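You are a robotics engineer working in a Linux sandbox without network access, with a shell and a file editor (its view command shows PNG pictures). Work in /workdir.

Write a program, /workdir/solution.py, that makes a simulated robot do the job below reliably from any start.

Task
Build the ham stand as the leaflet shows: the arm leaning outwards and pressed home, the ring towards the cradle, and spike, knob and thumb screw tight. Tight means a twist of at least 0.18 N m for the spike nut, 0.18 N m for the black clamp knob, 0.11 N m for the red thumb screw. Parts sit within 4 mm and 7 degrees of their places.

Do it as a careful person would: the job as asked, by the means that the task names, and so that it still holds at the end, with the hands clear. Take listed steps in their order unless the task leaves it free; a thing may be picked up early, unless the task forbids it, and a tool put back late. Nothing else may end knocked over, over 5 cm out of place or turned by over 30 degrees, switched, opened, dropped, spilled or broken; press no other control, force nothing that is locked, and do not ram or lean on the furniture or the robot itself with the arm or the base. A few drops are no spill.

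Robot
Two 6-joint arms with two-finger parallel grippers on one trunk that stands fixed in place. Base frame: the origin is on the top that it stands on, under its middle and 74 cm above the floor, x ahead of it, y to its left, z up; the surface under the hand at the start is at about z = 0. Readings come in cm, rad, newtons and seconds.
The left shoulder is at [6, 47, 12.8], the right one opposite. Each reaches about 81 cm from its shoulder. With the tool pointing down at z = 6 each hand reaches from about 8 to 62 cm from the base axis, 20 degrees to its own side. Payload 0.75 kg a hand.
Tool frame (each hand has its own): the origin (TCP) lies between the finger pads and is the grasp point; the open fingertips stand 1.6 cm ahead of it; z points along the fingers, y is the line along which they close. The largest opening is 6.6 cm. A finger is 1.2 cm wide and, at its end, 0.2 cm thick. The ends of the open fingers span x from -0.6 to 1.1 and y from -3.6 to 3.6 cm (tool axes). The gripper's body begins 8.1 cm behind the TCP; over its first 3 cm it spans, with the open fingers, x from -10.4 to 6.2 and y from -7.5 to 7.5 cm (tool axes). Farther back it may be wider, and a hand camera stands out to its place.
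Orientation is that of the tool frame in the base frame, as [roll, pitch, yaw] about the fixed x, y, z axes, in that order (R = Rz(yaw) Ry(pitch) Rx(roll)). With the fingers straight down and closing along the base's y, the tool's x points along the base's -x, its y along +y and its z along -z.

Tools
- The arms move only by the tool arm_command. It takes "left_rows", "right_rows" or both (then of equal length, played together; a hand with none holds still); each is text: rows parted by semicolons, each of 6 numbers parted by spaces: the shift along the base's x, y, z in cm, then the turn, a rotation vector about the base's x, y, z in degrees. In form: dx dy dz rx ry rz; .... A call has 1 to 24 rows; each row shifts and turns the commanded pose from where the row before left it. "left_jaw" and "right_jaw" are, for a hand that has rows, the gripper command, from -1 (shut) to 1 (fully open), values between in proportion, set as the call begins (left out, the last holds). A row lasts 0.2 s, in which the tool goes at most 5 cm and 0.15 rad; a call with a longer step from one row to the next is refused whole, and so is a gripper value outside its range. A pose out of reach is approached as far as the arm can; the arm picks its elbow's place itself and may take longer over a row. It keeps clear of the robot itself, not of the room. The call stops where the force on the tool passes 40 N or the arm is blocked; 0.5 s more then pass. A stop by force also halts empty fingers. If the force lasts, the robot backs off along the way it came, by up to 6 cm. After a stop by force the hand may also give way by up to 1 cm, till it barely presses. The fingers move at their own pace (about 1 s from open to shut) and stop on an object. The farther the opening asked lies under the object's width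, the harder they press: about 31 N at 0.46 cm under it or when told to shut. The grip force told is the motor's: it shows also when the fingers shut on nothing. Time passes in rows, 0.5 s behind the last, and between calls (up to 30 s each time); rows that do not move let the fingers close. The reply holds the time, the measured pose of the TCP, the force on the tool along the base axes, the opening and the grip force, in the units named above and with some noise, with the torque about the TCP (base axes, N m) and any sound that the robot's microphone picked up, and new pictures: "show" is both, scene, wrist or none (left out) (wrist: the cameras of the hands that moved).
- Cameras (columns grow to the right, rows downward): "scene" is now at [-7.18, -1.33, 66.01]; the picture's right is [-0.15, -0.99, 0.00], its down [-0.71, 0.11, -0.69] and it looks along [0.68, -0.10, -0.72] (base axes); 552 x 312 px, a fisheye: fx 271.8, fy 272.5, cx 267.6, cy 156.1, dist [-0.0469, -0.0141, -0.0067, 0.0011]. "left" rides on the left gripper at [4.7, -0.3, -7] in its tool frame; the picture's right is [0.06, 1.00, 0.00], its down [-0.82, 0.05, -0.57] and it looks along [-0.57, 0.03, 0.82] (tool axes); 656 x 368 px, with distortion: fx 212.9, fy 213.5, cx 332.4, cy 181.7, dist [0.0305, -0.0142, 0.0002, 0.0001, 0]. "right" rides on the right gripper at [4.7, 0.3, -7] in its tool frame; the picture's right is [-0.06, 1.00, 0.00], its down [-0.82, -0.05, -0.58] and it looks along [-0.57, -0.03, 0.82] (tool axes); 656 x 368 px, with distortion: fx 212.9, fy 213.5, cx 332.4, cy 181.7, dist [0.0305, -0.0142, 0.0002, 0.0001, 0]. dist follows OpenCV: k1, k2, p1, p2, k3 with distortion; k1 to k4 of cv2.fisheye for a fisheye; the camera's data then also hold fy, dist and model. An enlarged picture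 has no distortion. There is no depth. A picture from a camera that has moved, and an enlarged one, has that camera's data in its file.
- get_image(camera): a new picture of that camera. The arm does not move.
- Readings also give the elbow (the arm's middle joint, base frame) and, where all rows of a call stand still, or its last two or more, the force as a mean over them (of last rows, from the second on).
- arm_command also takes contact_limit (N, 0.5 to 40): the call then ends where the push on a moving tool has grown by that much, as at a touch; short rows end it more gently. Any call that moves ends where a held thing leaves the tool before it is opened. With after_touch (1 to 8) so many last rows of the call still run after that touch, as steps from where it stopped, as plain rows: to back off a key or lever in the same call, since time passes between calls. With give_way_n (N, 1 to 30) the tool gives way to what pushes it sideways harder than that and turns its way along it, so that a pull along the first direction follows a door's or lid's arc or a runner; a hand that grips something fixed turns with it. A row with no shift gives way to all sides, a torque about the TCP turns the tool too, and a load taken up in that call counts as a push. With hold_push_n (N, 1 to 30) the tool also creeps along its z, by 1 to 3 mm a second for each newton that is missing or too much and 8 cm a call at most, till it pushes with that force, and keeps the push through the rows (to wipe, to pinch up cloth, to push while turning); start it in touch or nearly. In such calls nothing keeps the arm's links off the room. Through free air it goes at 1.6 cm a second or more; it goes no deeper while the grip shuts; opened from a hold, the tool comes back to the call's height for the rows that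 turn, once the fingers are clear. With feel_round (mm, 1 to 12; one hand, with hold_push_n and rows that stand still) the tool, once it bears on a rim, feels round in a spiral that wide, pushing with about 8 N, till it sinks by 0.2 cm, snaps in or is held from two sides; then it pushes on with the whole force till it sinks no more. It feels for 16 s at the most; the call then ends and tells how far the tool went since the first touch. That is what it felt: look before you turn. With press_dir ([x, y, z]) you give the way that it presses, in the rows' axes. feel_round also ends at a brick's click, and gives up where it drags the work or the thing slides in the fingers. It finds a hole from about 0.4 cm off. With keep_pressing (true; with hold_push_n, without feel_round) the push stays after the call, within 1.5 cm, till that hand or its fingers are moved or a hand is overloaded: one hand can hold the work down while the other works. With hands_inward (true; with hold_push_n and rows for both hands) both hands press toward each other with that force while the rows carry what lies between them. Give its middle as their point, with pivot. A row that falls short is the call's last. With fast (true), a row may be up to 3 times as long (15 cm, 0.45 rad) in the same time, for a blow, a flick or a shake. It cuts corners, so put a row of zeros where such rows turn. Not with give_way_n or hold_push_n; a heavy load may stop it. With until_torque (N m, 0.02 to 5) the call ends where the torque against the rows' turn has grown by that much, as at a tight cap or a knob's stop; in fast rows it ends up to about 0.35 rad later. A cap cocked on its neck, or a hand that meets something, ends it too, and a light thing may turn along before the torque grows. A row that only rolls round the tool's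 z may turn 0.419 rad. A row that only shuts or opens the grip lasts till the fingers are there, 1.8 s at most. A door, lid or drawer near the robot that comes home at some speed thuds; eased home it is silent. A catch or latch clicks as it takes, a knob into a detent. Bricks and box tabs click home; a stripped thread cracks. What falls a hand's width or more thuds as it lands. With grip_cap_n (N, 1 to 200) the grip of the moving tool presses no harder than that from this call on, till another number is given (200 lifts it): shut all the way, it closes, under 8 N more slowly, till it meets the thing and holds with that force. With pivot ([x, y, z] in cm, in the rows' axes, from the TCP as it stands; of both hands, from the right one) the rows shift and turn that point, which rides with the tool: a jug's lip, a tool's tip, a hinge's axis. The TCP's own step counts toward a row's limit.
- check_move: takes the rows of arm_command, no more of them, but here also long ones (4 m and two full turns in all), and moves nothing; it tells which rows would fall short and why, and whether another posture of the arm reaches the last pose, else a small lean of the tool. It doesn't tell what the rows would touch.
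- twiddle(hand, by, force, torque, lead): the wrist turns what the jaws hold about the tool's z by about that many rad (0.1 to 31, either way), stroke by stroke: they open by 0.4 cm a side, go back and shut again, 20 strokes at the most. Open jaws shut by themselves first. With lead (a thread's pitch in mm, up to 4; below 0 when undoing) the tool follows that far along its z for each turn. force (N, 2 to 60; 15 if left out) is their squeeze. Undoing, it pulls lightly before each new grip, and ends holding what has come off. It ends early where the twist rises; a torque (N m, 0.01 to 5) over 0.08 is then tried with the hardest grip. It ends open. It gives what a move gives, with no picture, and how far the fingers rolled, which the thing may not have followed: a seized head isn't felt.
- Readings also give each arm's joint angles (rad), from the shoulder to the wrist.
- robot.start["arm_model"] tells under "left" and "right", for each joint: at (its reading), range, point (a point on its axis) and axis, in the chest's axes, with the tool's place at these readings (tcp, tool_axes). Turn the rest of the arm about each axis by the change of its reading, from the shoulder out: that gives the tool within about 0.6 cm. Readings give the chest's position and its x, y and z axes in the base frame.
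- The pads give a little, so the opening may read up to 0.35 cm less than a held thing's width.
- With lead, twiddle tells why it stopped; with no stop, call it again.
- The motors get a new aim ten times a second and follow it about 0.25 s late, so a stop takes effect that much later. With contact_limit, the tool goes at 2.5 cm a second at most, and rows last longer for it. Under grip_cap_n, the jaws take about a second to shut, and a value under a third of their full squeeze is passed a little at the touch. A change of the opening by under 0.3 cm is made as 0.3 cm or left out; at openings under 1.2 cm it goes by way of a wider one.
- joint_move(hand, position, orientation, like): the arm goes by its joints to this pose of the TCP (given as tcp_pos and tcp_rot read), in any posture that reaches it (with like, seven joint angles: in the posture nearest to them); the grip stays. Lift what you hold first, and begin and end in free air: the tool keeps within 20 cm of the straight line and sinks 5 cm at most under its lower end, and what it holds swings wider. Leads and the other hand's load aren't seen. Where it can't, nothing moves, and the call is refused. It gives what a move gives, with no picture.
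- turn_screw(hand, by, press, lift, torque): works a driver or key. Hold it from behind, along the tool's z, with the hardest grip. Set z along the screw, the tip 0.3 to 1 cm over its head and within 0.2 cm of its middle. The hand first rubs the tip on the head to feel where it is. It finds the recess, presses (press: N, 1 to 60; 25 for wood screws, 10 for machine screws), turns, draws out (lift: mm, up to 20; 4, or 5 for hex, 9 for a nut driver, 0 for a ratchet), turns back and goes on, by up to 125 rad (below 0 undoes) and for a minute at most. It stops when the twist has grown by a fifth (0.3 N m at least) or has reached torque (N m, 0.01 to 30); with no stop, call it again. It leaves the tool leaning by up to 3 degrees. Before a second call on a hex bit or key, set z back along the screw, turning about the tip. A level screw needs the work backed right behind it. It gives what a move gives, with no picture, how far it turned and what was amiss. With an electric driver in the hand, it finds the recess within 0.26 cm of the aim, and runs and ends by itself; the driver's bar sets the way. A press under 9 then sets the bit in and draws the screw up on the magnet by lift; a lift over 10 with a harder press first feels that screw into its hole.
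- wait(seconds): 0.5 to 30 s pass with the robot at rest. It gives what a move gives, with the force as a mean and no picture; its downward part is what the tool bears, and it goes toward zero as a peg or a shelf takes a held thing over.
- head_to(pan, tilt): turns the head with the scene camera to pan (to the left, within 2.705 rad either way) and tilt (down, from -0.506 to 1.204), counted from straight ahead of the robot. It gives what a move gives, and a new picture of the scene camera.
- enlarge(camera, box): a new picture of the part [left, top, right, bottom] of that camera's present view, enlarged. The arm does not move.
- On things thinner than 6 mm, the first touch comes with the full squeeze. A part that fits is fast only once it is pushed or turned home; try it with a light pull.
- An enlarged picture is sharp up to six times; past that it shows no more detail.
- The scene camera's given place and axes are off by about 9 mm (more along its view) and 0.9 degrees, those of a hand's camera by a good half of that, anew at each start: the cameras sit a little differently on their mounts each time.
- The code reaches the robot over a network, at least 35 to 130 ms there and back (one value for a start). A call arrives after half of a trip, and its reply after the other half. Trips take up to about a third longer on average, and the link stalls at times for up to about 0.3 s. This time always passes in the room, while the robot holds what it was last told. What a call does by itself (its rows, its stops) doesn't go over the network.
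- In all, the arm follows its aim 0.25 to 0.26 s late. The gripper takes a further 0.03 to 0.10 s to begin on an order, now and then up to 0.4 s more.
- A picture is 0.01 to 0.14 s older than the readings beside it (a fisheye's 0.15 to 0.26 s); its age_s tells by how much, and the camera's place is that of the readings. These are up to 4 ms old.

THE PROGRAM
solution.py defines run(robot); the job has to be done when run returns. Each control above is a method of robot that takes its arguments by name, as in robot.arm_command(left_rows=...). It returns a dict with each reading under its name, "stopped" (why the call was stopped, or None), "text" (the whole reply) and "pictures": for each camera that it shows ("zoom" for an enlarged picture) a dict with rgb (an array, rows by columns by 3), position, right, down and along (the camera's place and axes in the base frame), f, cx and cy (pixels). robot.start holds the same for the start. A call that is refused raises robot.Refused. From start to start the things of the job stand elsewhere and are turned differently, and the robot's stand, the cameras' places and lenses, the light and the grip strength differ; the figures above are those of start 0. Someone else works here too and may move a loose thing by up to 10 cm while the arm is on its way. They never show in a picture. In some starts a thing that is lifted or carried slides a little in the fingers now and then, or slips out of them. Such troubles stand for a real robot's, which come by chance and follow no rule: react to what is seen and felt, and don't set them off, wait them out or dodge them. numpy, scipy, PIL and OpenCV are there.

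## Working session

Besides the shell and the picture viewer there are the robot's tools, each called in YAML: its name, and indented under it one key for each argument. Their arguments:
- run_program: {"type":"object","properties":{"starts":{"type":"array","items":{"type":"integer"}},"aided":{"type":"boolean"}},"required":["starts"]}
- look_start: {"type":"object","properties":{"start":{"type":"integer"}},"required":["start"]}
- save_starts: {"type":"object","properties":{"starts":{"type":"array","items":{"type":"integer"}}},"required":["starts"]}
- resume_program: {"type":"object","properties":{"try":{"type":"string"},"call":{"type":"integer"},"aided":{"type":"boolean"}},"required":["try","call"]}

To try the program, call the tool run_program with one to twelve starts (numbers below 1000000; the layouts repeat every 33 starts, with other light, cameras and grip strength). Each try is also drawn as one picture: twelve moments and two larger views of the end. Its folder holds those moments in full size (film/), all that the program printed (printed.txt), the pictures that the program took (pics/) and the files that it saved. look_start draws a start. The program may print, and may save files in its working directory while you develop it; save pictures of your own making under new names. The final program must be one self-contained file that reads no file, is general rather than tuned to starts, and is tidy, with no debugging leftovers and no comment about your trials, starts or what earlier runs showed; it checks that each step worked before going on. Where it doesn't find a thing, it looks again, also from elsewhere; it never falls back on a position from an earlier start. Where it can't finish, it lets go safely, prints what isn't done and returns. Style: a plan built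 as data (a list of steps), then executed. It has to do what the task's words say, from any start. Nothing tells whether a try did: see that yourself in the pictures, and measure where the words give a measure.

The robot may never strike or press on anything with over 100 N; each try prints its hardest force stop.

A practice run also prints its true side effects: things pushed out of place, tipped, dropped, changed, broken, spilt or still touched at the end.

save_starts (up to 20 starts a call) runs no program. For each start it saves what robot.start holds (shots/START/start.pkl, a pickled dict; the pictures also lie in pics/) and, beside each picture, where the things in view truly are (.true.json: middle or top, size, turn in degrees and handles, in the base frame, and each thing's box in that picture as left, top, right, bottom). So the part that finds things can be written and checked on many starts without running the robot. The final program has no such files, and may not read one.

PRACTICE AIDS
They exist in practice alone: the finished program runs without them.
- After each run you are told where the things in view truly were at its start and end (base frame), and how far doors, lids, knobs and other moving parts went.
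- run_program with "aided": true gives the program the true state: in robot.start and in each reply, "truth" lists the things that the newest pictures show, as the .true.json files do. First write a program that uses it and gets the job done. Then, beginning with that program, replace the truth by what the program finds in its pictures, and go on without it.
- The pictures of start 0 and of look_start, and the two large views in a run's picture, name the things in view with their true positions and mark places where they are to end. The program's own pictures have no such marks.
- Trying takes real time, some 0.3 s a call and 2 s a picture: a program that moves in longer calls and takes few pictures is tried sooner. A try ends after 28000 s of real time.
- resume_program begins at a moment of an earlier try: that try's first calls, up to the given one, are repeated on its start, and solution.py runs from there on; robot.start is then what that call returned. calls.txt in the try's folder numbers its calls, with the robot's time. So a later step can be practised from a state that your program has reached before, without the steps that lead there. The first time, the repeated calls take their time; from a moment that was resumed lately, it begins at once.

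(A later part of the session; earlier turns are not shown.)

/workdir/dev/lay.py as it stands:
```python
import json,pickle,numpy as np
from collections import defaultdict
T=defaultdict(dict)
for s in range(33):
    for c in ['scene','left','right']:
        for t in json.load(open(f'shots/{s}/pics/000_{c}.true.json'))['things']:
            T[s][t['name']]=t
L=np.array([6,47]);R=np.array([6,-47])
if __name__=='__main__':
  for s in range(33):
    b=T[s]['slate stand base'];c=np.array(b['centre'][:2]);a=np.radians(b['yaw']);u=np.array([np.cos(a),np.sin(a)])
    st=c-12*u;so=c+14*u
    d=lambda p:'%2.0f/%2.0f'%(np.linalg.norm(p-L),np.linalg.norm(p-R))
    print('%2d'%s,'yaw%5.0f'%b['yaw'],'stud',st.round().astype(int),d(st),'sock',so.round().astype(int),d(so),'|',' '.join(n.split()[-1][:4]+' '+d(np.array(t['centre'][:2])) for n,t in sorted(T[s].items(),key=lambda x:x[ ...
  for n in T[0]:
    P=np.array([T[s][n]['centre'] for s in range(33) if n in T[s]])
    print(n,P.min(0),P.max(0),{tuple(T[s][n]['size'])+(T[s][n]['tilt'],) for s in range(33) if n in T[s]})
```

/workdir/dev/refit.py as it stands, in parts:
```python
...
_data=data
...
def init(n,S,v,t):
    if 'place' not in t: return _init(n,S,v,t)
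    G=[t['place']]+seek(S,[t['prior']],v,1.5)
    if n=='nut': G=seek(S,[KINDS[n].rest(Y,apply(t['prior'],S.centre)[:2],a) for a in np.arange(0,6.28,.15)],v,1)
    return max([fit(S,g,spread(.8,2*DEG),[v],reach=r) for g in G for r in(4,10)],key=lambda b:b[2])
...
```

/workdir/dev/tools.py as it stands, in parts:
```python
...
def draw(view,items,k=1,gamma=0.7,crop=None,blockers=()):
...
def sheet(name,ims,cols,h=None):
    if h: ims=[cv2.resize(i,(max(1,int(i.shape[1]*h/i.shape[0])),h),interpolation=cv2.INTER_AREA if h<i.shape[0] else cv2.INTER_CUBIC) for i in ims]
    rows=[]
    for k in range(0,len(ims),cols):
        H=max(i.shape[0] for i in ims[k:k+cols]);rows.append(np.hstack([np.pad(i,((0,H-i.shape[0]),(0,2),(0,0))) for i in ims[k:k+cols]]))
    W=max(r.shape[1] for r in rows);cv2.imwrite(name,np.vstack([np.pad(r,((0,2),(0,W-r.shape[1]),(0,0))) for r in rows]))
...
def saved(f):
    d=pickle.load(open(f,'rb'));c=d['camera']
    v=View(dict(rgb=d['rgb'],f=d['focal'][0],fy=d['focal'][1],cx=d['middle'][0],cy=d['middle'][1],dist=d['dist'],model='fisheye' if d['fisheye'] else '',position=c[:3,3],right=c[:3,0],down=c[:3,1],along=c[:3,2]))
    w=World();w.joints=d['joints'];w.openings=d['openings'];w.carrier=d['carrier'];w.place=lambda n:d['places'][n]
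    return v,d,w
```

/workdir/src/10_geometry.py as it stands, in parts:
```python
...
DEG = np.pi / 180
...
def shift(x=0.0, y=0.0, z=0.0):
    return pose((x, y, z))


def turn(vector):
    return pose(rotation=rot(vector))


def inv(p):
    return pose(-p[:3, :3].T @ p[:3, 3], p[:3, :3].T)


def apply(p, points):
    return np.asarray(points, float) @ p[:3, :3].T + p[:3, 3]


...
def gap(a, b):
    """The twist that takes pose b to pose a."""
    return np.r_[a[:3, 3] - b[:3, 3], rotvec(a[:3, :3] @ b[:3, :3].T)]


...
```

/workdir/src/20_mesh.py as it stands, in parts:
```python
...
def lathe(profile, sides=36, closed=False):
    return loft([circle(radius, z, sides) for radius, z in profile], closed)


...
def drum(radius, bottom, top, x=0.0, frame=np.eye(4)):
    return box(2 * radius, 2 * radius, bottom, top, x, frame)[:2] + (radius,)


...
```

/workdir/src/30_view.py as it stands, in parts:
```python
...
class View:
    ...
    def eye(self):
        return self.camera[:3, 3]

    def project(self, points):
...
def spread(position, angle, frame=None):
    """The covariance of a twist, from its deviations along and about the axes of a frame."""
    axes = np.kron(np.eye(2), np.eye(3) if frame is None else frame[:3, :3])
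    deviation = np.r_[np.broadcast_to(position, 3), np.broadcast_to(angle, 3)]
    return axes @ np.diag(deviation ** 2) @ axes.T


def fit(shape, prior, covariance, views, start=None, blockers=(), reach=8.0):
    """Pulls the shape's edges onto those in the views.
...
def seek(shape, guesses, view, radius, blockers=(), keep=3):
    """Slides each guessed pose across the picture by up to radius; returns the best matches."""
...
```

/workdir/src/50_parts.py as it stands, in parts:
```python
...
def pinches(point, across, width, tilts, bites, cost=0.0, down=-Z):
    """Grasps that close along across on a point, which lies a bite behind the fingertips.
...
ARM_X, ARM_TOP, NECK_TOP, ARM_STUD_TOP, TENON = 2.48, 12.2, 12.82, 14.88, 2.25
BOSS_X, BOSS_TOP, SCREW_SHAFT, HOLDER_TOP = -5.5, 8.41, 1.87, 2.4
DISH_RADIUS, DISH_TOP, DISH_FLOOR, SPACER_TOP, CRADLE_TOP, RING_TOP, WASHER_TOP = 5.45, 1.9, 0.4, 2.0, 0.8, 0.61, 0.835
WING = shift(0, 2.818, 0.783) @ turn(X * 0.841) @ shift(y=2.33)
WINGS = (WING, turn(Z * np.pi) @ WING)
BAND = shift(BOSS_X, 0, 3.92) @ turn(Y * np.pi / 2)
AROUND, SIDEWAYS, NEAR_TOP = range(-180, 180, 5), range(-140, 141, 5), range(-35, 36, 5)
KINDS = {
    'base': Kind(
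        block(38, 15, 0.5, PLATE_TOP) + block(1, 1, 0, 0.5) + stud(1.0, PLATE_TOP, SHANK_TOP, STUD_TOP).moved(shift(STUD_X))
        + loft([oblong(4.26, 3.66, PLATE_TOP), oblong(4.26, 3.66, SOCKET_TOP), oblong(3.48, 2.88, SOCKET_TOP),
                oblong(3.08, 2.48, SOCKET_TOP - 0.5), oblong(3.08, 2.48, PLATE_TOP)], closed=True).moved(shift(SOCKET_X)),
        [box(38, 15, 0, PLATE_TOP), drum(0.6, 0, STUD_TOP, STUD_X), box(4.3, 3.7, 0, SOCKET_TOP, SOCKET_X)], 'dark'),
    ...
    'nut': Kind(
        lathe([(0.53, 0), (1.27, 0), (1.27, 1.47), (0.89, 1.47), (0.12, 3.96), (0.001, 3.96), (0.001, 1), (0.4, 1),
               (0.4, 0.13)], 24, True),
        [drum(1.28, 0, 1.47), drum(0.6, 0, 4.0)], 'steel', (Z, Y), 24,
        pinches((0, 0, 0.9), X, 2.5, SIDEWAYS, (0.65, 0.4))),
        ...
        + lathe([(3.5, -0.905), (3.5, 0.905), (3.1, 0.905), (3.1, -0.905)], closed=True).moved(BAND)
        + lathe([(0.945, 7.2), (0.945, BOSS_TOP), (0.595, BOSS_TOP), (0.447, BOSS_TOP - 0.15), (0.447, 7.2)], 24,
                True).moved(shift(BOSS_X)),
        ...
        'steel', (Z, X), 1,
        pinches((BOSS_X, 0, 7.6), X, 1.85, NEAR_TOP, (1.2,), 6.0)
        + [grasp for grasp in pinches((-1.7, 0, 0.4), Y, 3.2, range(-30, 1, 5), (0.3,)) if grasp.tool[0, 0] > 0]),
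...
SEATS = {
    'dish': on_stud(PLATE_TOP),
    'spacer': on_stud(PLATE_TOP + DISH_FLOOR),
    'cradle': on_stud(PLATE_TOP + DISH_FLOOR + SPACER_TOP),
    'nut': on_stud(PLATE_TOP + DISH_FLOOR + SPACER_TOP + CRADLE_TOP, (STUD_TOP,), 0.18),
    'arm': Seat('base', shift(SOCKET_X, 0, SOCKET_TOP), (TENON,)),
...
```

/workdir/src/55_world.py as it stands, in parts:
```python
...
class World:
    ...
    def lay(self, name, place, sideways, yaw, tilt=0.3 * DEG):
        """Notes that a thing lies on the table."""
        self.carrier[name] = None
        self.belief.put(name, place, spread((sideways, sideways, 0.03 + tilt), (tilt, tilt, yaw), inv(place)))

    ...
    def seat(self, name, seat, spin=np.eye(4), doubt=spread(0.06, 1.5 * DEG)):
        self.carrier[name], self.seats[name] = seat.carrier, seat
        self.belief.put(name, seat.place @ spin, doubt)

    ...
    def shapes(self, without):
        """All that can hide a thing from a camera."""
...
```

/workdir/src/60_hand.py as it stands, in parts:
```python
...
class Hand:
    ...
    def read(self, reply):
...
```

View /workdir/tmp/a.png

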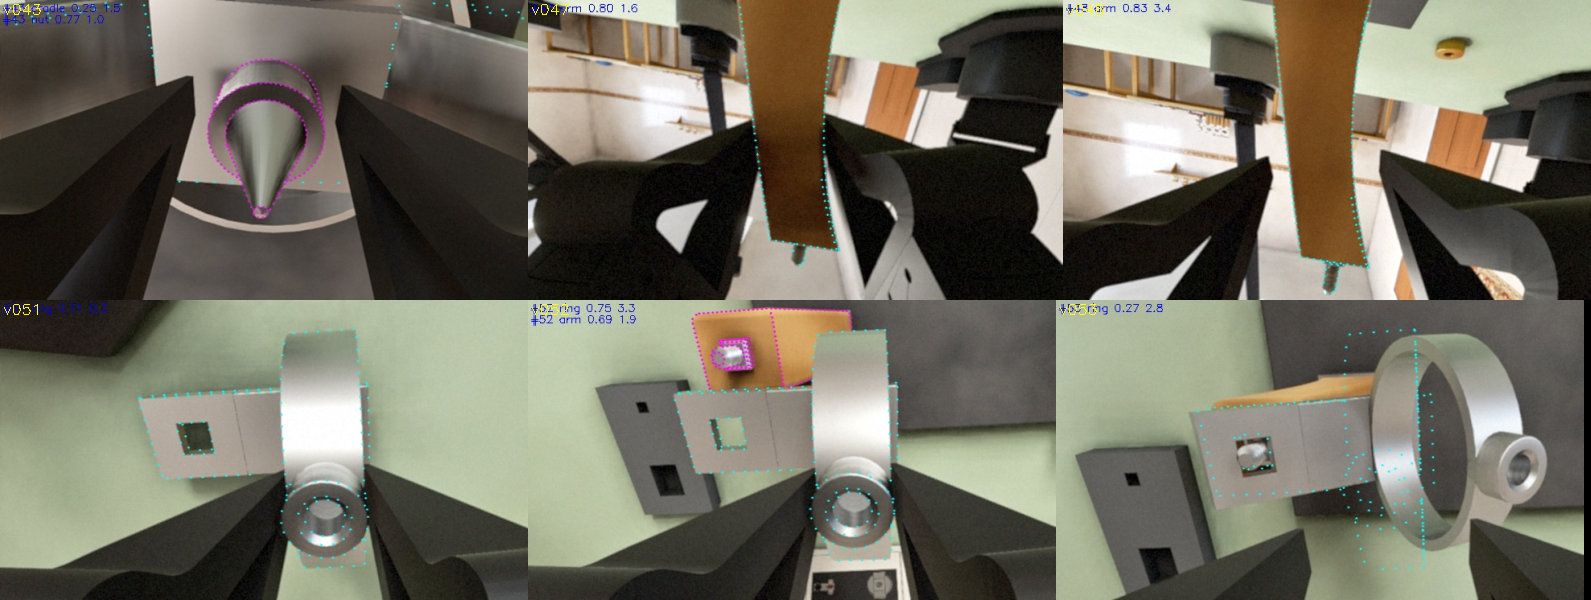

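```bash
cd /workdir
python - <<'E'
exec(open('dev/lay.py').read().split("if __name__")[0])
for n in T[0]: print(n,{tuple(T[s][n]['size']) for s in range(33) if n in T[s]},{T[s][n]['centre'][2] for s in range(33) if n in T[s]})
print(T[0]['spike nut'])
E
cat dev/refit.py; grep "^   #" runs/018_start8/printed.txt | cut -c4-100
```

```text
slate stand base {(38.0, 15.0, 6.5)} {3.3}
steel drip dish {(10.9, 10.9, 1.9)} {1.0}
black spacer {(4.2, 4.2, 2.0)} {1.0}
steel ham cradle {(5.0, 12.4, 4.2)} {2.1}
hoof ring {(8.7, 7.0, 8.6)} {4.3}
thick brass washer {(2.7, 2.7, 0.9)} {0.5}
spike nut {(2.6, 2.6, 4.0)} {1.3}
wooden stand arm {(6.4, 3.4, 17.2)} {1.7, 2.1}
black clamp knob {(3.4, 3.4, 2.8)} {1.4}
red thumb screw {(3.4, 1.7, 4.0)} {0.9}
small parts holder {(12.0, 7.0, 2.4)} {1.2}
leaflet {(42.0, 19.3, 26.5)} {13.3}
{'name': 'spike nut', 'centre': [42.1, 44.1, 1.3], 'size': [2.6, 2.6, 4.0], 'yaw': 69.0, 'tilt': 90, 'foot_top_z': [0.0, 2.6]}
exec(open('/workdir/dev/shapefit.py').read().split("if __name__")[0])
def arm2(p):
    s=loft([oblong(3-2*p['c'],2.4-2*p['c'],-p['th']),oblong(3,2.4,p['c']-p['th']),oblong(3,2.4,0)])
    t=np.linspace(0,1,11);lo=p['a0']*(1-t)+p['a1']*t+p['a2']*4*t*(1-t);hi=p['b0']*(1-t)+p['b1']*t+p['b2']*4*t*(1-t)
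    def ring(y,i): z=i+t*(p['H']-2*i);return np.r_[np.c_[lo+i,0*t+y,z],np.c_[hi-i,0*t+y,z][::-1]]
    w=p['w']/2;b=p['bv'];pr=[(w-b+b*np.sin(a),b-b*np.cos(a)) for a in np.radians([15,45,75])];pr=[(y-pr[-1][0]+w,i-pr[0][1]) for y,i in pr]
    pr=[(w-p['by'],0),(w-p['by']*p['m'],p['bv']*p['m']),(w,p['bv'])]
    S=s+loft([ring(-y,i) for y,i in pr[::-1]]+[ring(y,i) for y,i in pr])+stud_(p).moved(shift(p['sx']))
    return S
def stud_(p): return block(p['n'],p['n'],p['H'],p['H']+p['nh'])+lathe([(p['sr'],p['H']+p['nh']),(p['sr'],p['top']-.22),(p['tip'],p['top'])],16)
M['arm']=(arm2,dict(th=2.28,c=.2,a0=-2.09,a1=.72,a2=-.128,b0=2.07,b1=4.31,b2=-.925,w=3.4,H=12.2,n=1.19,nh=.585,sx=2.48,top=14.9,sr=.385,tip=.22,bv=.25,by=.25,m=.36))
M['dish']=(lambda p:lathe([(p['r0'],0),(p['r1'],p['h']),(p['ri'],p['h']),(p['ri'],p['t']+.4),(p['ri']-.1,p['t']+.2),(p['ri']-.3,p['t']+.07),(p['ri']-.6,p['t']),(p['r'],p['t']),(p['r'],0)],48,True),dict(h=1.9,ri=5.0,r1=5.35,r0=5.4,t=.35,r=.78))
_data=data
def data(n):
    out=_data(n)
    for run in('014_start0','014_start9'):
        if n=='dish' and run[-1]=='0': continue
        for k,f in enumerate(sorted(glob.glob(f'runs/{run}/v*_{n}.pkl'))):
            v,d,w=saved(f);v.first=k==0;v.block=w.shapes(n);out.append((v,d,f))
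    return out
_init=init
def init(n,S,v,t):
    if 'place' not in t: return _init(n,S,v,t)
    G=[t['place']]+seek(S,[t['prior']],v,1.5)
    if n=='nut': G=seek(S,[KINDS[n].rest(Y,apply(t['prior'],S.centre)[:2],a) for a in np.arange(0,6.28,.15)],v,1)
    return max([fit(S,g,spread(.8,2*DEG),[v],reach=r) for g in G for r in(4,10)],key=lambda b:b[2])
def lows(n):
    p,P=pickle.load(open(f'tmp/fit_{n}.pkl','rb'));S=M[n][0](p)
    for (v,t,f),q in zip(data(n),P):
        if hasattr(v,'first'):
            up=q[2,:3];low=apply(q,S.centre)[2]+((S.points-S.centre)@(Z if up[2]>.9 else Y if n!='screw' else up)).min();print('  %s%.3f'%('*'*v.first,v.eye[2]/(v.eye[2]-low)),up.round(2),end='')
    print()
if __name__=='__main__':
    a=run('arm',fixed=('m',));lows('arm');d=run('dish',fixed=('r1',));lows('dish')
    sheet('tmp/a.png',a[8:]+d,5,360)
#1 left fingers sup 0.85 surp 0.9 d [-0.2  -0.01  0.43] [-0.3  0.2 -0.2]
#2 right fingers sup 0.86 surp 0.8 d [ 0.08 -0.36 -0.28] [ 0.2  0.2 -0.1]
#3 left base sup 0.74 surp 0.7 d [ 0.54 -0.28  0.02] [-0.5 -0.5  1.4]
#3 left fingers sup 0.87 surp 0.7 d [-0.01 -0.01 -0.  ] [-0.1 -0.1 -0.1]
#4 left base sup 0.79 surp 2.4 d [-0.28 -0.29 -0.01] [-0.4 -0.3  0.3]
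#4 left fingers sup 0.84 surp 0.4 d [-0.    0.   -0.01] [-0.  -0.1 -0. ]
#5 left base sup 0.73 surp 2.1 d [ 0.    0.19 -0.05] [0.1 0.  0.1]
#6 left base sup 0.80 surp 1.5 d [-0.07 -0.12  0.15] [-0.3  0.2  0. ]
#7 right base sup 0.81 surp 1.8 d [-0.24 -0.4  -0.46] [ 0.6 -0.9  3.5]
#7 right fingers sup 0.90 surp 1.8 d [-0.02  0.03 -0.01] [ 0.1 -0.2 -0.2]
#8 right base sup 0.69 surp 2.0 d [-0.2   0.01  0.17] [ 0.2 -0.3  0.1]
#8 right fingers sup 0.87 surp 0.5 d [-0.   -0.    0.01] [-0.1 -0.1  0. ]
#9 right base sup 0.77 surp 2.1 d [0.12 0.23 0.03] [-0.1  0.2 -0.2]
#10 right base sup 0.68 surp 1.0 d [ 0.04  0.04 -0.09] [-0.1 -0.1 -0.1]
#11 left dish sup 0.73 surp 1.0 d [0.02 0.06 0.05] [0.5 0.3 0.1]
#12 left dish sup 0.71 surp 1.8 d [ 0.03 -0.04  0.03] [ 0.2  0.1 -0.1]
#13 left dish sup 0.77 surp 0.7 d [ 0.06 -0.05  0.1 ] [-0.1 -0.1 -0.3]
#14 left dish sup 0.70 surp 0.8 d [ 0.   -0.07 -0.06] [-0.3  0.4 -0.3]
#14 left base sup 0.75 surp 1.6 d [ 0.17 -0.04  0.1 ] [-0.  -0.1 -0.1]
#15 left dish sup 0.84 surp 2.0 d [ 0.03 -0.14  0.09] [ 0.6  0.2 -1.3]
#16 left spacer sup 0.71 surp 1.5 d [-0.07 -0.   -0.06] [ 0.1 -1.2 -0. ]
#17 left spacer sup 0.68 surp 1.6 d [-0.02  0.03  0.06] [ 0.2 -0.2 -0.4]
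#18 left spacer sup 0.67 surp 0.7 d [-0.02 -0.02  0.08] [-0.4  1.4 -0.5]
#19 left spacer sup 0.70 surp 0.9 d [ 0.01 -0.02 -0.08] [-0.1 -0.   0. ]
#19 left base sup 0.76 surp 1.0 d [0.09 0.03 0.01] [0.1 0.  0.1]
#19 left dish sup 0.97 surp 1.0 d [-0.02 -0.05  0.04] [-0.2 -0.1  0. ]
#20 left spacer sup 0.80 surp 1.2 d [0.04 0.07 0.07] [ 0.3 -0.  -0. ]
#21 left cradle sup 0.75 surp 0.7 d [-0.02 -0.12 -0.01] [-0.1 -0.3  0.4]
#22 left cradle sup 0.71 surp 1.7 d [ 0.01 -0.01  0.06] [-0.1 -0.   0. ]
#23 left cradle sup 0.82 surp 0.3 d [-0.01 -0.02  0.02] [-0.1 -0.1 -0.1]
#24 left cradle sup 0.76 surp 0.9 d [-0.01 -0.02  0.01] [0.1 0.4 0. ]
#24 left base sup 0.74 surp 1.1 d [0.07 0.02 0.02] [0.1 0.1 0.1]
#24 left dish sup 0.93 surp 0.4 d [-0.02 -0.    0.01] [-0.   0.2 -0.1]
#24 left spacer sup 0.79 surp 1.4 d [0.03 0.03 0.01] [-0.7 -0.9 -0.2]
#25 left cradle sup 0.80 surp 0.9 d [0.06 0.02 0.05] [-0.1 -0.2  0.1]
#26 left nut sup 0.70 surp 1.9 d [-0.07 -0.01  0.22] [-0.4  0.   1.1]
#27 left nut sup 0.68 surp 0.8 d [-0.01 -0.01  0.02] [ 0.2 -1.   0.2]
#28 left nut sup 0.67 surp 0.8 d [ 0.02 -0.07  0.03] [ 0.2 -1.9  0.2]
#29 left nut sup 0.55 surp 0.5 d [-0.01 -0.01  0.02] [-0.3  0.   0. ]
#30 left nut sup 0.59 surp 1.4 d [0.22 0.19 0.11] [ 0.  -0.6 -0.3]
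#31 left nut sup 0.69 surp 1.0 d [ 0.   -0.02  0.07] [-0.2 -0.2  0.7]
#32 left nut sup 0.69 surp 0.8 d [-0.02  0.02 -0.02] [-0.1 -0.2  0.3]
#33 left nut sup 0.82 surp 0.3 d [-0.01 -0.01 -0.02] [ 0.4 -0.4  0.2]
#34 left nut sup 0.81 surp 1.0 d [ 0.02 -0.02 -0.05] [-0.1  0.3 -0.1]
#35 left nut sup 0.81 surp 2.8 d [0.01 0.01 0.28] [-0.4  0.9 -0.4]
#36 left nut sup 0.68 surp 1.7 d [-0.06 -0.03  0.12] [ 0.1 -0.7 -0.2]
#37 left nut sup 0.71 surp 1.0 d [ 0. -0. -0.] [ 0.  -0.7  0.2]
#38 left nut sup 0.72 surp 0.5 d [ 0.02 -0.02 -0.04] [ 0.1 -0.9 -0.7]
#39 left nut sup 0.84 surp 1.3 d [-0.03 -0.02 -0.01] [ 0.1 -0.1 -0.4]
#39 left base sup 0.76 surp 1.1 d [-0.01  0.01 -0.08] [-0.   0.1  0.1]
#39 left cradle sup 0.80 surp 1.6 d [-0.01 -0.04  0.07] [ 0.4  0.2 -0.1]
#40 left cradle sup 0.82 surp 0.7 d [-0.02 -0.    0.02] [ 0.1  0.2 -0.1]
#40 left nut sup 0.76 surp 1.9 d [ 0.06 -0.04 -0.02] [0.7 0.7 1.2]
#41 left cradle sup 0.80 surp 0.9 d [-0.02  0.03  0.05] [ 0.2  0.1 -0. ]
#41 left nut sup 0.74 surp 1.4 d [ 0.04 -0.03 -0.  ] [0.4 0.4 2. ]
#42 left cradle sup 0.80 surp 0.8 d [-0.05  0.02  0.04] [0.1 0.2 0. ]
#42 left nut sup 0.71 surp 1.0 d [ 0.03 -0.02 -0.01] [0.4 0.3 0.8]
#43 left cradle sup 0.25 surp 1.5 d [ 0.12  0.08 -0.  ] [ 0.1 -0.2 -0.2]
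#43 left nut sup 0.77 surp 1.0 d [0.03 0.03 0.06] [-0.6 -0.1  2.9]
#44 right arm sup 0.84 surp 2.2 d [0.35 0.03 0.32] [-1.2  1.1  0.4]
#45 right arm sup 0.82 surp 1.1 d [-0.01 -0.01  0.05] [-0.  -0.2  0.2]
#46 right arm sup 0.82 surp 1.1 d [ 0.11 -0.1  -0.05] [0.4 0.1 0.3]
#47 right arm sup 0.80 surp 1.6 d [-0.32 -0.03  0.01] [-0.2  1.3  0.2]
#48 right arm sup 0.83 surp 3.4 d [-0.28  0.15  0.52] [ 0.5  1.  -0.4]
#49 right ring sup 0.71 surp 1.2 d [ 0.26 -0.22  0.18] [-0.4 -0.1  0.4]
#50 right ring sup 0.71 surp 1.0 d [0.01 0.03 0.05] [ 0.  -0.   0.1]
#51 right ring sup 0.71 surp 0.3 d [-0.05 -0.01  0.06] [-0.2  0.2 -0.3]
#52 right ring sup 0.75 surp 3.3 d [-0.08  0.08 -0.39] [ 0.6 -0.4 -0.7]
#52 right arm sup 0.69 surp 1.9 d [0.31 0.1  0.07] [ 0.3 -0.3  0.7]
#53 right ring sup 0.27 surp 2.8 d [ 0.21 -0.17  0.02] [ 0.  -2.2  0.5]
```

```bash
cd /workdir && cat dev/shapefit.py; ls tmp/*.pkl
```

```text
exec(open('/workdir/dev/tools.py').read())
import os
def cradle(p):
    s=loft([oblong(5,2*p['half'],0),oblong(5,2*p['half'],p['t']),oblong(p['hole'],p['hole'],p['t']),oblong(p['hole'],p['hole'],0)],True)
    w=block(5,p['L'],-p['tw'],0).moved(shift(0,p['y0'],p['z0'])@turn(X*p['a'])@shift(0,p['L']/2,0))
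    return s+w+w.moved(turn(Z*np.pi))
def arm(p):
    s=loft([oblong(p['tl']-2*p['c'],p['tw']-2*p['c'],-p['th']),oblong(p['tl'],p['tw'],p['c']-p['th']),oblong(p['tl'],p['tw'],0)])
    r=[]
    for t in np.linspace(0,1,11):
        lo=p['a0']*(1-t)+p['a1']*t+p['a2']*4*t*(1-t);hi=p['b0']*(1-t)+p['b1']*t+p['b2']*4*t*(1-t)
        r.append(oblong(hi-lo,p['w']*(1-t)+p['w1']*t+p['w2']*4*t*(1-t),t*p['H'],(hi+lo)/2))
    top=p['top']
    return s+loft(r)+(block(p['n'],p['n'],p['H'],p['H']+p['nh'])+lathe([(p['sr'],p['H']+p['nh']),(p['sr'],top-.22),(p['tip'],top)],16)).moved(shift(p['sx']))
def ring(p):
    s=loft([oblong(8.7,p['w'],0,p['cx']),oblong(8.7,p['w'],p['t'],p['cx']),oblong(p['hole'],p['hole'],p['t']),oblong(p['hole'],p['hole'],0)],True)
    b=lathe([(3.5,-p['b']),(3.5,p['b']),(p['ri'],p['b']),(p['ri'],-p['b'])],36,True).moved(shift(p['rx'],0,p['rz'])@turn(Y*np.pi/2))
    return s+b+lathe([(p['br'],p['rz']+3.3),(p['br'],p['top']),(p['ch'],p['top']),(p['hr'],p['top']-p['ch']+p['hr']),(p['hr'],p['rz']+3.3)],24,True).moved(shift(p['rx']))
def stud(p):
    return block(p['n'],p['n'],p['H'],p['s'])+lathe([(p['r'],p['s']),(p['r'],6.5-p['c']),(p['tip'],6.5)],20)
def socket(p):
    return loft([oblong(p['l'],p['w'],p['H']),oblong(p['l'],p['w'],p['top']),oblong(p['il']+2*p['c'],p['iw']+2*p['c'],p['top']),oblong(p['il'],p['iw'],p['top']-p['cz']),oblong(p['il'],p['iw'],p['H'])],True)
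def base(p): return block(38,15,0,p['H'])+stud(p).moved(shift(p['x0']))+socket(p).moved(shift(p['x1']))
def screw(p):
    c=p['c'];l=3.4;w=p['w'];z0=p['z0']
    def ro(l,w,z): return [(i*(l/2-a),j*(w/2-b),z) for i,j,o in((1,1,1),(-1,1,-1),(-1,-1,1),(1,-1,-1)) for a,b in [(0,c),(c,0)][::o]]
    return loft([ro(l-c,w-c,z0),ro(l,w,z0+c),ro(l,w,p['top']-c),ro(l-c,w-c,p['top'])])+lathe([(p['cr'],p['z1']),(p['cr'],z0)],24)+lathe([(p['tip'],0),(p['r'],p['tc']),(p['r'],p['z1'])],16)
M={
'dish':(lambda p:lathe([(p['r0'],0),(5.45,p['h']),(p['ri'],p['h']),(p['rj'],p['t']),(p['r'],p['t']),(p['r'],0)],48,True),dict(h=1.9,ri=5.1,rj=4.8,r0=5.1,t=.3,r=.78)),
'spacer':(lambda p:lathe([(2.1,0),(2.1,p['h']),(p['c'],p['h']),(p['r'],p['h']-p['c']+p['r']),(p['r'],0)],36,True),dict(h=2.0,c=.87,r=.76)),
'washer':(lambda p:lathe([(1.35,0),(1.35,p['h']),(p['c'],p['h']),(p['r'],p['h']-p['c']+p['r']),(p['r'],0)],36,True),dict(h=.9,c=.55,r=.45)),
'knob':(lambda p:lathe([(p['r0'],0),(p['r1'],p['z1']),(1.7,p['z2']),(1.7,p['z3']),(p['r4'],p['z4']),(p['r5'],p['h'])]),dict(r0=1.5,r1=1.6,z1=.9,z2=1.5,z3=2.1,r4=1.5,z4=2.55,r5=1.1,h=2.8)),
'nut':(lambda p:lathe([(p['c'],0),(1.28,0),(1.28,p['h']),(p['r'],p['h']),(p['tip'],p['top']),(0.001,p['top']),(0.001,1),(.4,1),(.4,.15)],24,True),dict(c=.55,h=1.6,r=.9,tip=.08,top=4.0)),
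'cradle':(cradle,dict(half=2.4,t=.5,hole=1.06,L=5.,tw=.4,y0=2.35,z0=.5,a=.8)),
'arm':(arm,dict(tl=3.04,tw=2.4,th=2.3,c=.2,a0=-2.15,a1=.7,a2=-.13,b0=2.15,b1=4.4,b2=-.9,w=3.3,H=12.3,n=1.2,nh=.59,sx=2.5,w1=3.1,w2=0.01,top=15.1,sr=.4,tip=.22)),
'ring':(ring,dict(w=3.,cx=-2.75,t=.6,hole=1.1,b=1.,ri=3.1,rx=-5.6,rz=4.0,br=.95,top=8.6,ch=.55,hr=.4)),
'screw':(screw,dict(c=.2,w=1.2,z0=2.5,top=4.,cr=.85,z1=1.8,tip=.22,r=.4,tc=.3)),
'holder':(lambda p:block(12,7,0,2.4)+loft([oblong(p['a']+.01,p['aw']+.01,2.401,p['x0']),oblong(p['a'],p['aw'],2.401,p['x0']),oblong(p['a'],p['aw'],2.39,p['x0'])],True)+loft([oblong(p['b']+.01,p['b']+.01,2.401,p['x1']),oblong(p['b'],p['b'],2.401,p['x1']),oblong(p['b'],p['b'],2.39,p['x1'])],True),dict(a=3.1,aw=2.5,b=.95,x0=-2.5,x1=4.2)),
'base':(base,dict(H=2.,n=1.,s=4.9,r=.4,c=.3,tip=.22,x0=-11.,x1=13.5,l=4.4,w=3.8,top=4.2,il=3.,iw=2.4,cz=.25)|{'c':.25}),
}
def data(n):
    out=[]
    for run,s in(('006_start0',0),('008_start31',31)):
        T={t['name'].split()[-1]:t for t in json.load(open(f'/workdir/shots/{s}/pics/000_scene.true.json'))['things']}
        for nm in([n] if n!='base' else['stud','socket']):
          for f in sorted(glob.glob(f'/workdir/runs/{run}/{nm}?.pkl')):
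            if n=='knob' and s==0: continue
            o=pickle.load(open(f,'rb'));t=T.get(n) or o[2]
            out.append((View(o[0]),t,f))
    return out
def init(n,S,v,t):
    c=np.array(t['centre']);y=t['yaw']*DEG
    if t['tilt']>45:
        G=[pose(c,rot(Z*y)@rot(X*s*t['tilt']*DEG))@shift(*-S.centre) for s in(1,-1)]
        if n=='nut': G=[pose(c,rot(Z*a)@rot(X*np.pi/2))@shift(*-S.centre) for a in np.arange(0,6.28,.15)]
    else: G=[pose(c,rot(Z*y))@shift(*-S.centre)]
    e=v.eye
    G=[shift(*e)@turn(w*DEG)@shift(*-e)@g for g in G for w in ([v.camera[:3,2]*a for a in(-4,0,4)] if n!='nut' else [0*Z])]
    best=[fit(S,g,spread(.8,4*DEG),[v],reach=8) for g in seek(S,G,v,2.5,keep=2)]
    return max(best,key=lambda b:b[2])
def run(n,fixed=(),iters=8,**over):
    fn,p=M[n];p=dict(p,**over);S=fn(p);D=data(n);P=[]
    for v,t,f in D:
        q,c,s=init(n,S,v,t);P.append(q)
    keys=[k for k in p if k not in fixed]
    for it,width in enumerate(np.geomspace(6,1.,iters).tolist()+[1.]*4):
        S=fn(p);Sd=[fn(dict(p,**{k:p[k]+1e-4})) for k in keys];nk=len(keys);N=nk+6*len(D)
        A=np.diag([1/.2**2]*nk+([1/.5**2]*3+[1/.05**2]*3)*len(D));bb=np.zeros(N);sup=[]
        for i,(v,t,f) in enumerate(D):
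            pts,al=v.outline(S,P[i],count=700)
            if len(pts)<10: sup.append(0);continue
            E=S.edges;d=E[:,1]-E[:,0];sh=np.clip(np.einsum('pek,ek->pe',pts[:,None]-E[None,:,0],d)/np.sum(d*d,1),0,1)
            idx=np.linalg.norm(E[None,:,0]+sh[...,None]*d-pts[:,None],axis=2).argmin(1);sh=sh[np.arange(len(pts)),idx][:,None]
            px,nr=v.across(P[i],pts,al);off,cl=v.edges_near(px,nr,int(2.5*width)+1)
            w=cl*np.exp(-.5*(off/width)**2);sup.append((cl*(abs(off)<1.5)).max(1).mean());w/=w.sum(1,keepdims=True)+.2
            W=apply(P[i],pts);sl=np.stack([np.sum((v.project(W+.01*a)-px)*nr,1)/.01 for a in np.eye(3)],1)
            J=np.zeros((len(pts),N));J[:,nk+6*i:nk+6*i+6]=np.c_[sl,np.cross(W-P[i][:3,3],sl)]
            for j,s2 in enumerate(Sd):
                if len(s2.edges)!=len(E): continue
                dp=(s2.edges[idx,0]*(1-sh)+s2.edges[idx,1]*sh-pts)/1e-4@P[i][:3,:3].T;J[:,j]=np.sum(dp*sl,1)
            A+=.25/width**2*(J.T*w.sum(1))@J;bb+=.25/width**2*J.T@(w*off).sum(1)
        x=np.linalg.solve(A,bb)
        for j,k in enumerate(keys): p[k]+=x[j]
        P=[nudge(q,x[nk+6*i:nk+6*i+6]) for i,q in enumerate(P)]
    print(n,{k:round(float(v),3) for k,v in p.items()},np.round(sup,2));S=fn(p)
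    pickle.dump((p,P),open(f'/workdir/tmp/fit_{n}.pkl','wb'))
    return [label(draw(v,[(S,q)],1,crop=12),os.path.basename(f)[:-4]) for (v,t,f),q in zip(D,P)]
if __name__=='__main__':
    ims=[]
    for n in sys.argv[1:]: r=run(n);ims+=r[:1]+r[1::2][:4]
    sheet('/workdir/tmp/a.png',ims,7,270)
tmp/anchor.pkl
tmp/cal1.pkl
tmp/fit_arm.pkl
tmp/fit_base.pkl
tmp/fit_cradle.pkl
tmp/fit_dish.pkl
tmp/fit_finger.pkl
tmp/fit_holder.pkl
tmp/fit_knob.pkl
tmp/fit_nut.pkl
tmp/fit_ring.pkl
tmp/fit_screw.pkl
tmp/fit_spacer.pkl
tmp/fit_washer.pkl
```

```bash
cd /workdir && cat > tmp/t.py <<'E'
exec(open('/workdir/dev/refit.py').read().split("if __name__")[0])
D=_data('ring');ims=[]
for v,t,f in D:
    q,c,s=init('ring',KINDS['ring'].shape,v,t);print(f,s)
    u=v.project(apply(q,KINDS['ring'].cloud));lo=np.maximum(u.min(0)-10,0).astype(int);hi=(u.max(0)+10).astype(int)
    ims.append((255*(v.rgb[lo[1]:hi[1],lo[0]:hi[0],::-1]/255.)**.8).astype('uint8'))
sheet('tmp/a.png',ims,4,420)
E
python tmp/t.py
```

```text
Traceback (most recent call last):
  File "/workdir/tmp/t.py", line 1, in <module>
    exec(open('/workdir/dev/refit.py').read().split("if __name__")[0])
    ~~~~^^^^^^^^^^^^^^^^^^^^^^^^^^^^^^^^^^^^^^^^^^^^^^^^^^^^^^^^^^^^^^
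  File "<string>", line 1
    exec(open('/workdir/dev/shapefit.py').read().split("
                                                       ^
SyntaxError: unterminated string literal (detected at line 1)
```

View /workdir/tmp/a.png

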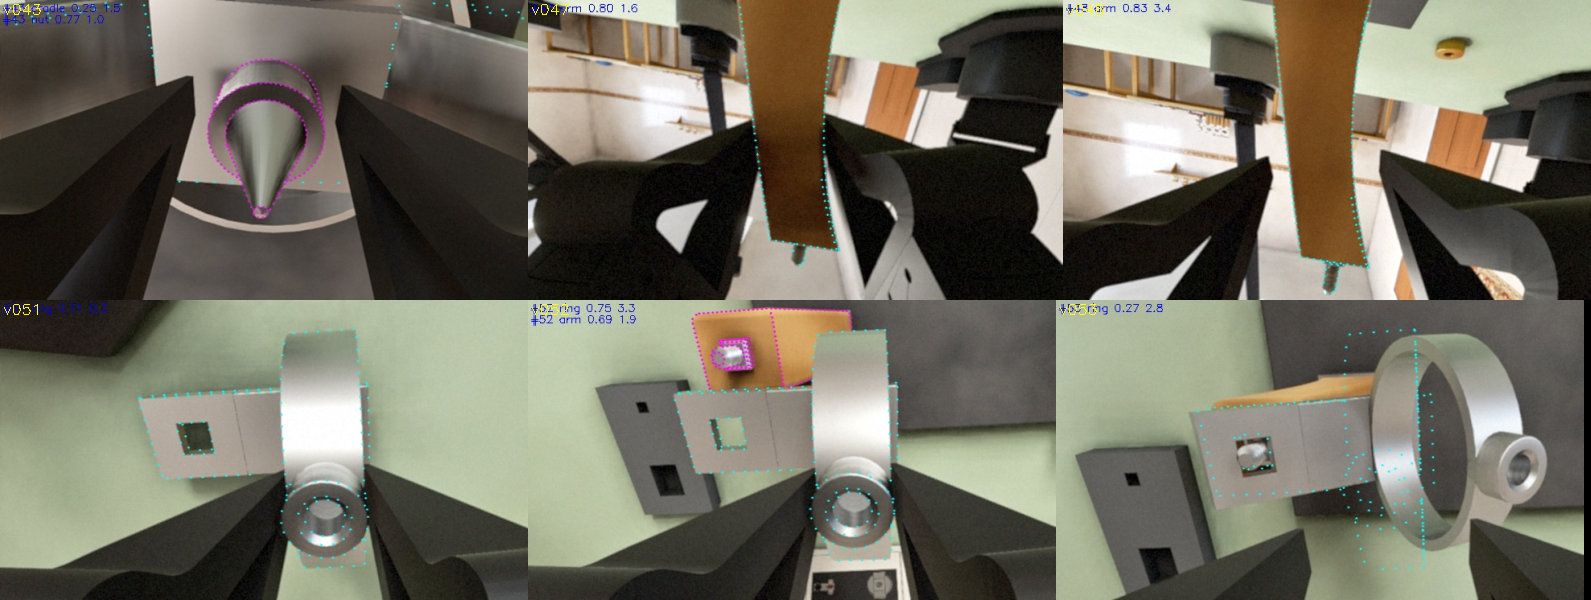

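```bash
cd /workdir && cat > dev/refit2.py <<'E'
exec(open('/workdir/dev/shapefit.py').read().rsplit("if __name__",1)[0])
RUNS=['014_start9','018_start8']
_data=data
def data(n):
    out=_data(n)
    for run in RUNS:
        for f in sorted(glob.glob(f'runs/{run}/v*_{n}.pkl')):
            v,d,w=saved(f);v.block=w.shapes(n);o=v.outline
            v.outline=lambda s,p,b=(),count=350,o=o,v=v: o(s,p,v.block,count)
            out.append((v,d,f))
    return out
_init=init
def init(n,S,v,t):
    if 'place' not in t: return _init(n,S,v,t)
    G=[t['place']]+([t['place']@shift(-1.6)@turn(-Y*.34)@shift(1.6)] if n=='ring' else [])
    G+=seek(S,G,v,1.)
    return max([fit(S,g,spread(.5,3*DEG),[v],reach=r) for g in G for r in(3,8)],key=lambda b:b[2])
E
cat > tmp/t.py <<'E'
exec(open('/workdir/dev/refit2.py').read())
ims=run('ring',cx=-2.55,w=3.2,hole=1.265,b=.905,rx=-5.5,rz=3.92,top=8.41)
sheet('tmp/a.png',ims,5,400)
E
python tmp/t.py
```

```text
ring {'w': 3.208, 'cx': -2.544, 't': 0.685, 'hole': 1.274, 'b': 0.905, 'ri': 3.101, 'rx': -5.503, 'rz': 4.001, 'br': 0.945, 'top': 8.44, 'ch': 0.473, 'hr': 0.433} [0.67 0.71 0.75 0.79 0.77 0.82 0.76 0.78 0.73 0.79 0.71 0.7  0.68 0.71 0.72 0.32]
```

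View /workdir/tmp/a.png

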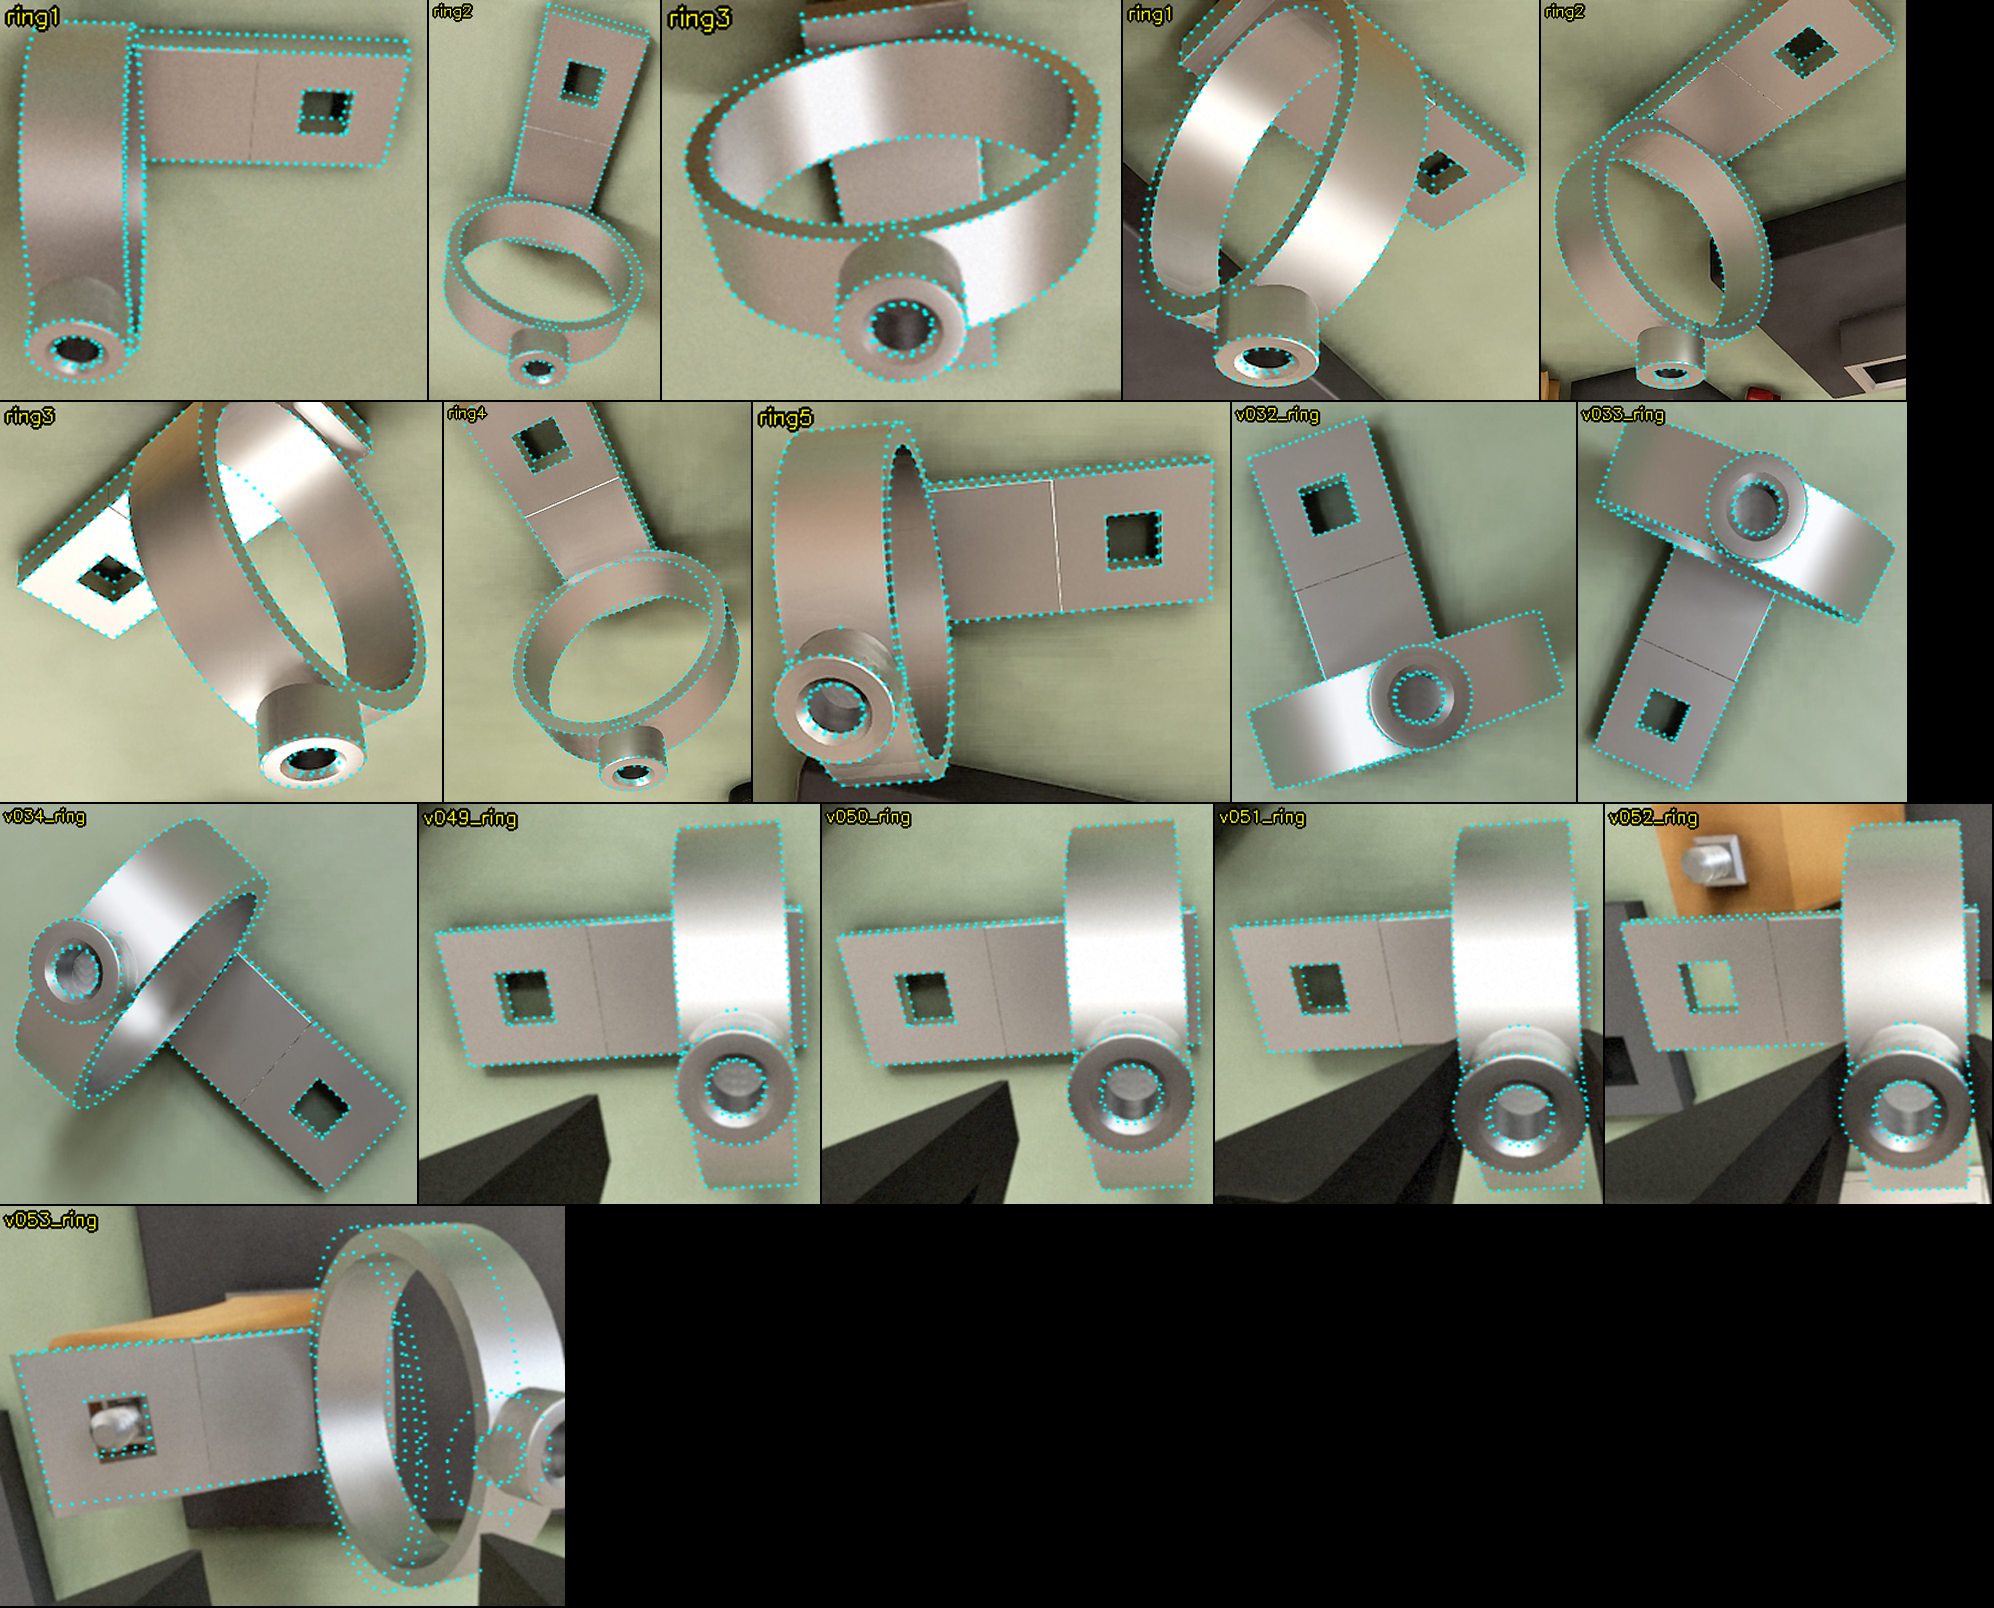

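```bash
cd /workdir && python - <<'E'
p='src/50_parts.py';s=open(p).read()
s=s.replace("-5.5, 8.41, 1.87, 2.4","-5.5, 8.58, 1.87, 2.4").replace("5.45, 1.9, 0.4, 2.0, 0.8, 0.61, 0.835","5.45, 1.9, 0.4, 2.0, 0.8, 0.78, 0.87")
s=s.replace("shift(BOSS_X, 0, 3.92)","shift(BOSS_X, 0, 4.1)").replace("(0.945, 7.2)","(0.945, 7.4)").replace("(0.447, 7.2)","(0.447, 7.4)").replace("pinches((BOSS_X, 0, 7.6), X, 1.85","pinches((BOSS_X, 0, 7.8), X, 1.85")
s=s.replace('''        lathe([(0.53, 0), (1.27, 0), (1.27, 1.47), (0.89, 1.47), (0.12, 3.96), (0.001, 3.96), (0.001, 1), (0.4, 1),
               (0.4, 0.13)], 24, True),
        [drum(1.28, 0, 1.47), drum(0.6, 0, 4.0)]''','''        lathe([(0.54, 0), (1.3, 0), (1.3, 1.5), (0.91, 1.5), (0.12, 4.04), (0.001, 4.04), (0.001, 1), (0.41, 1),
               (0.41, 0.13)], 24, True),
        [drum(1.3, 0, 1.5), drum(0.6, 0, 4.0)]''')
open(p,'w').write(s)
E
cat > tmp/t.py <<'E'
exec(open('/workdir/dev/tools.py').read())
S=KINDS['ring'].shape;ims=[]
for f in ['runs/018_start8/v053_ring.pkl']:
    v,d,w=saved(f);seat=d['places']['arm']@SEATS['ring'].place;B=w.shapes('ring')
    G=[seat@shift(-1.6)@turn(-Y*a)@shift(1.6) for a in np.arange(0,.6,.05)]
    R=[fit(S,g,spread(.5,4*DEG),[v],blockers=B,reach=8) for g in seek(S,G,v,1.5,B,keep=6)]
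    p,c,s=max(R,key=lambda r:r[2]);print(s,gap(inv(seat)@p,np.eye(4))/np.repeat([1,DEG],3));ims.append(draw(v,[(S,p)],blockers=B))
sheet('tmp/a.png',ims,2,400)
E
python tmp/t.py
```

```text
0.7638850272436377 [  0.046   0.12    1.364  -0.026 -31.819  -0.191]
```

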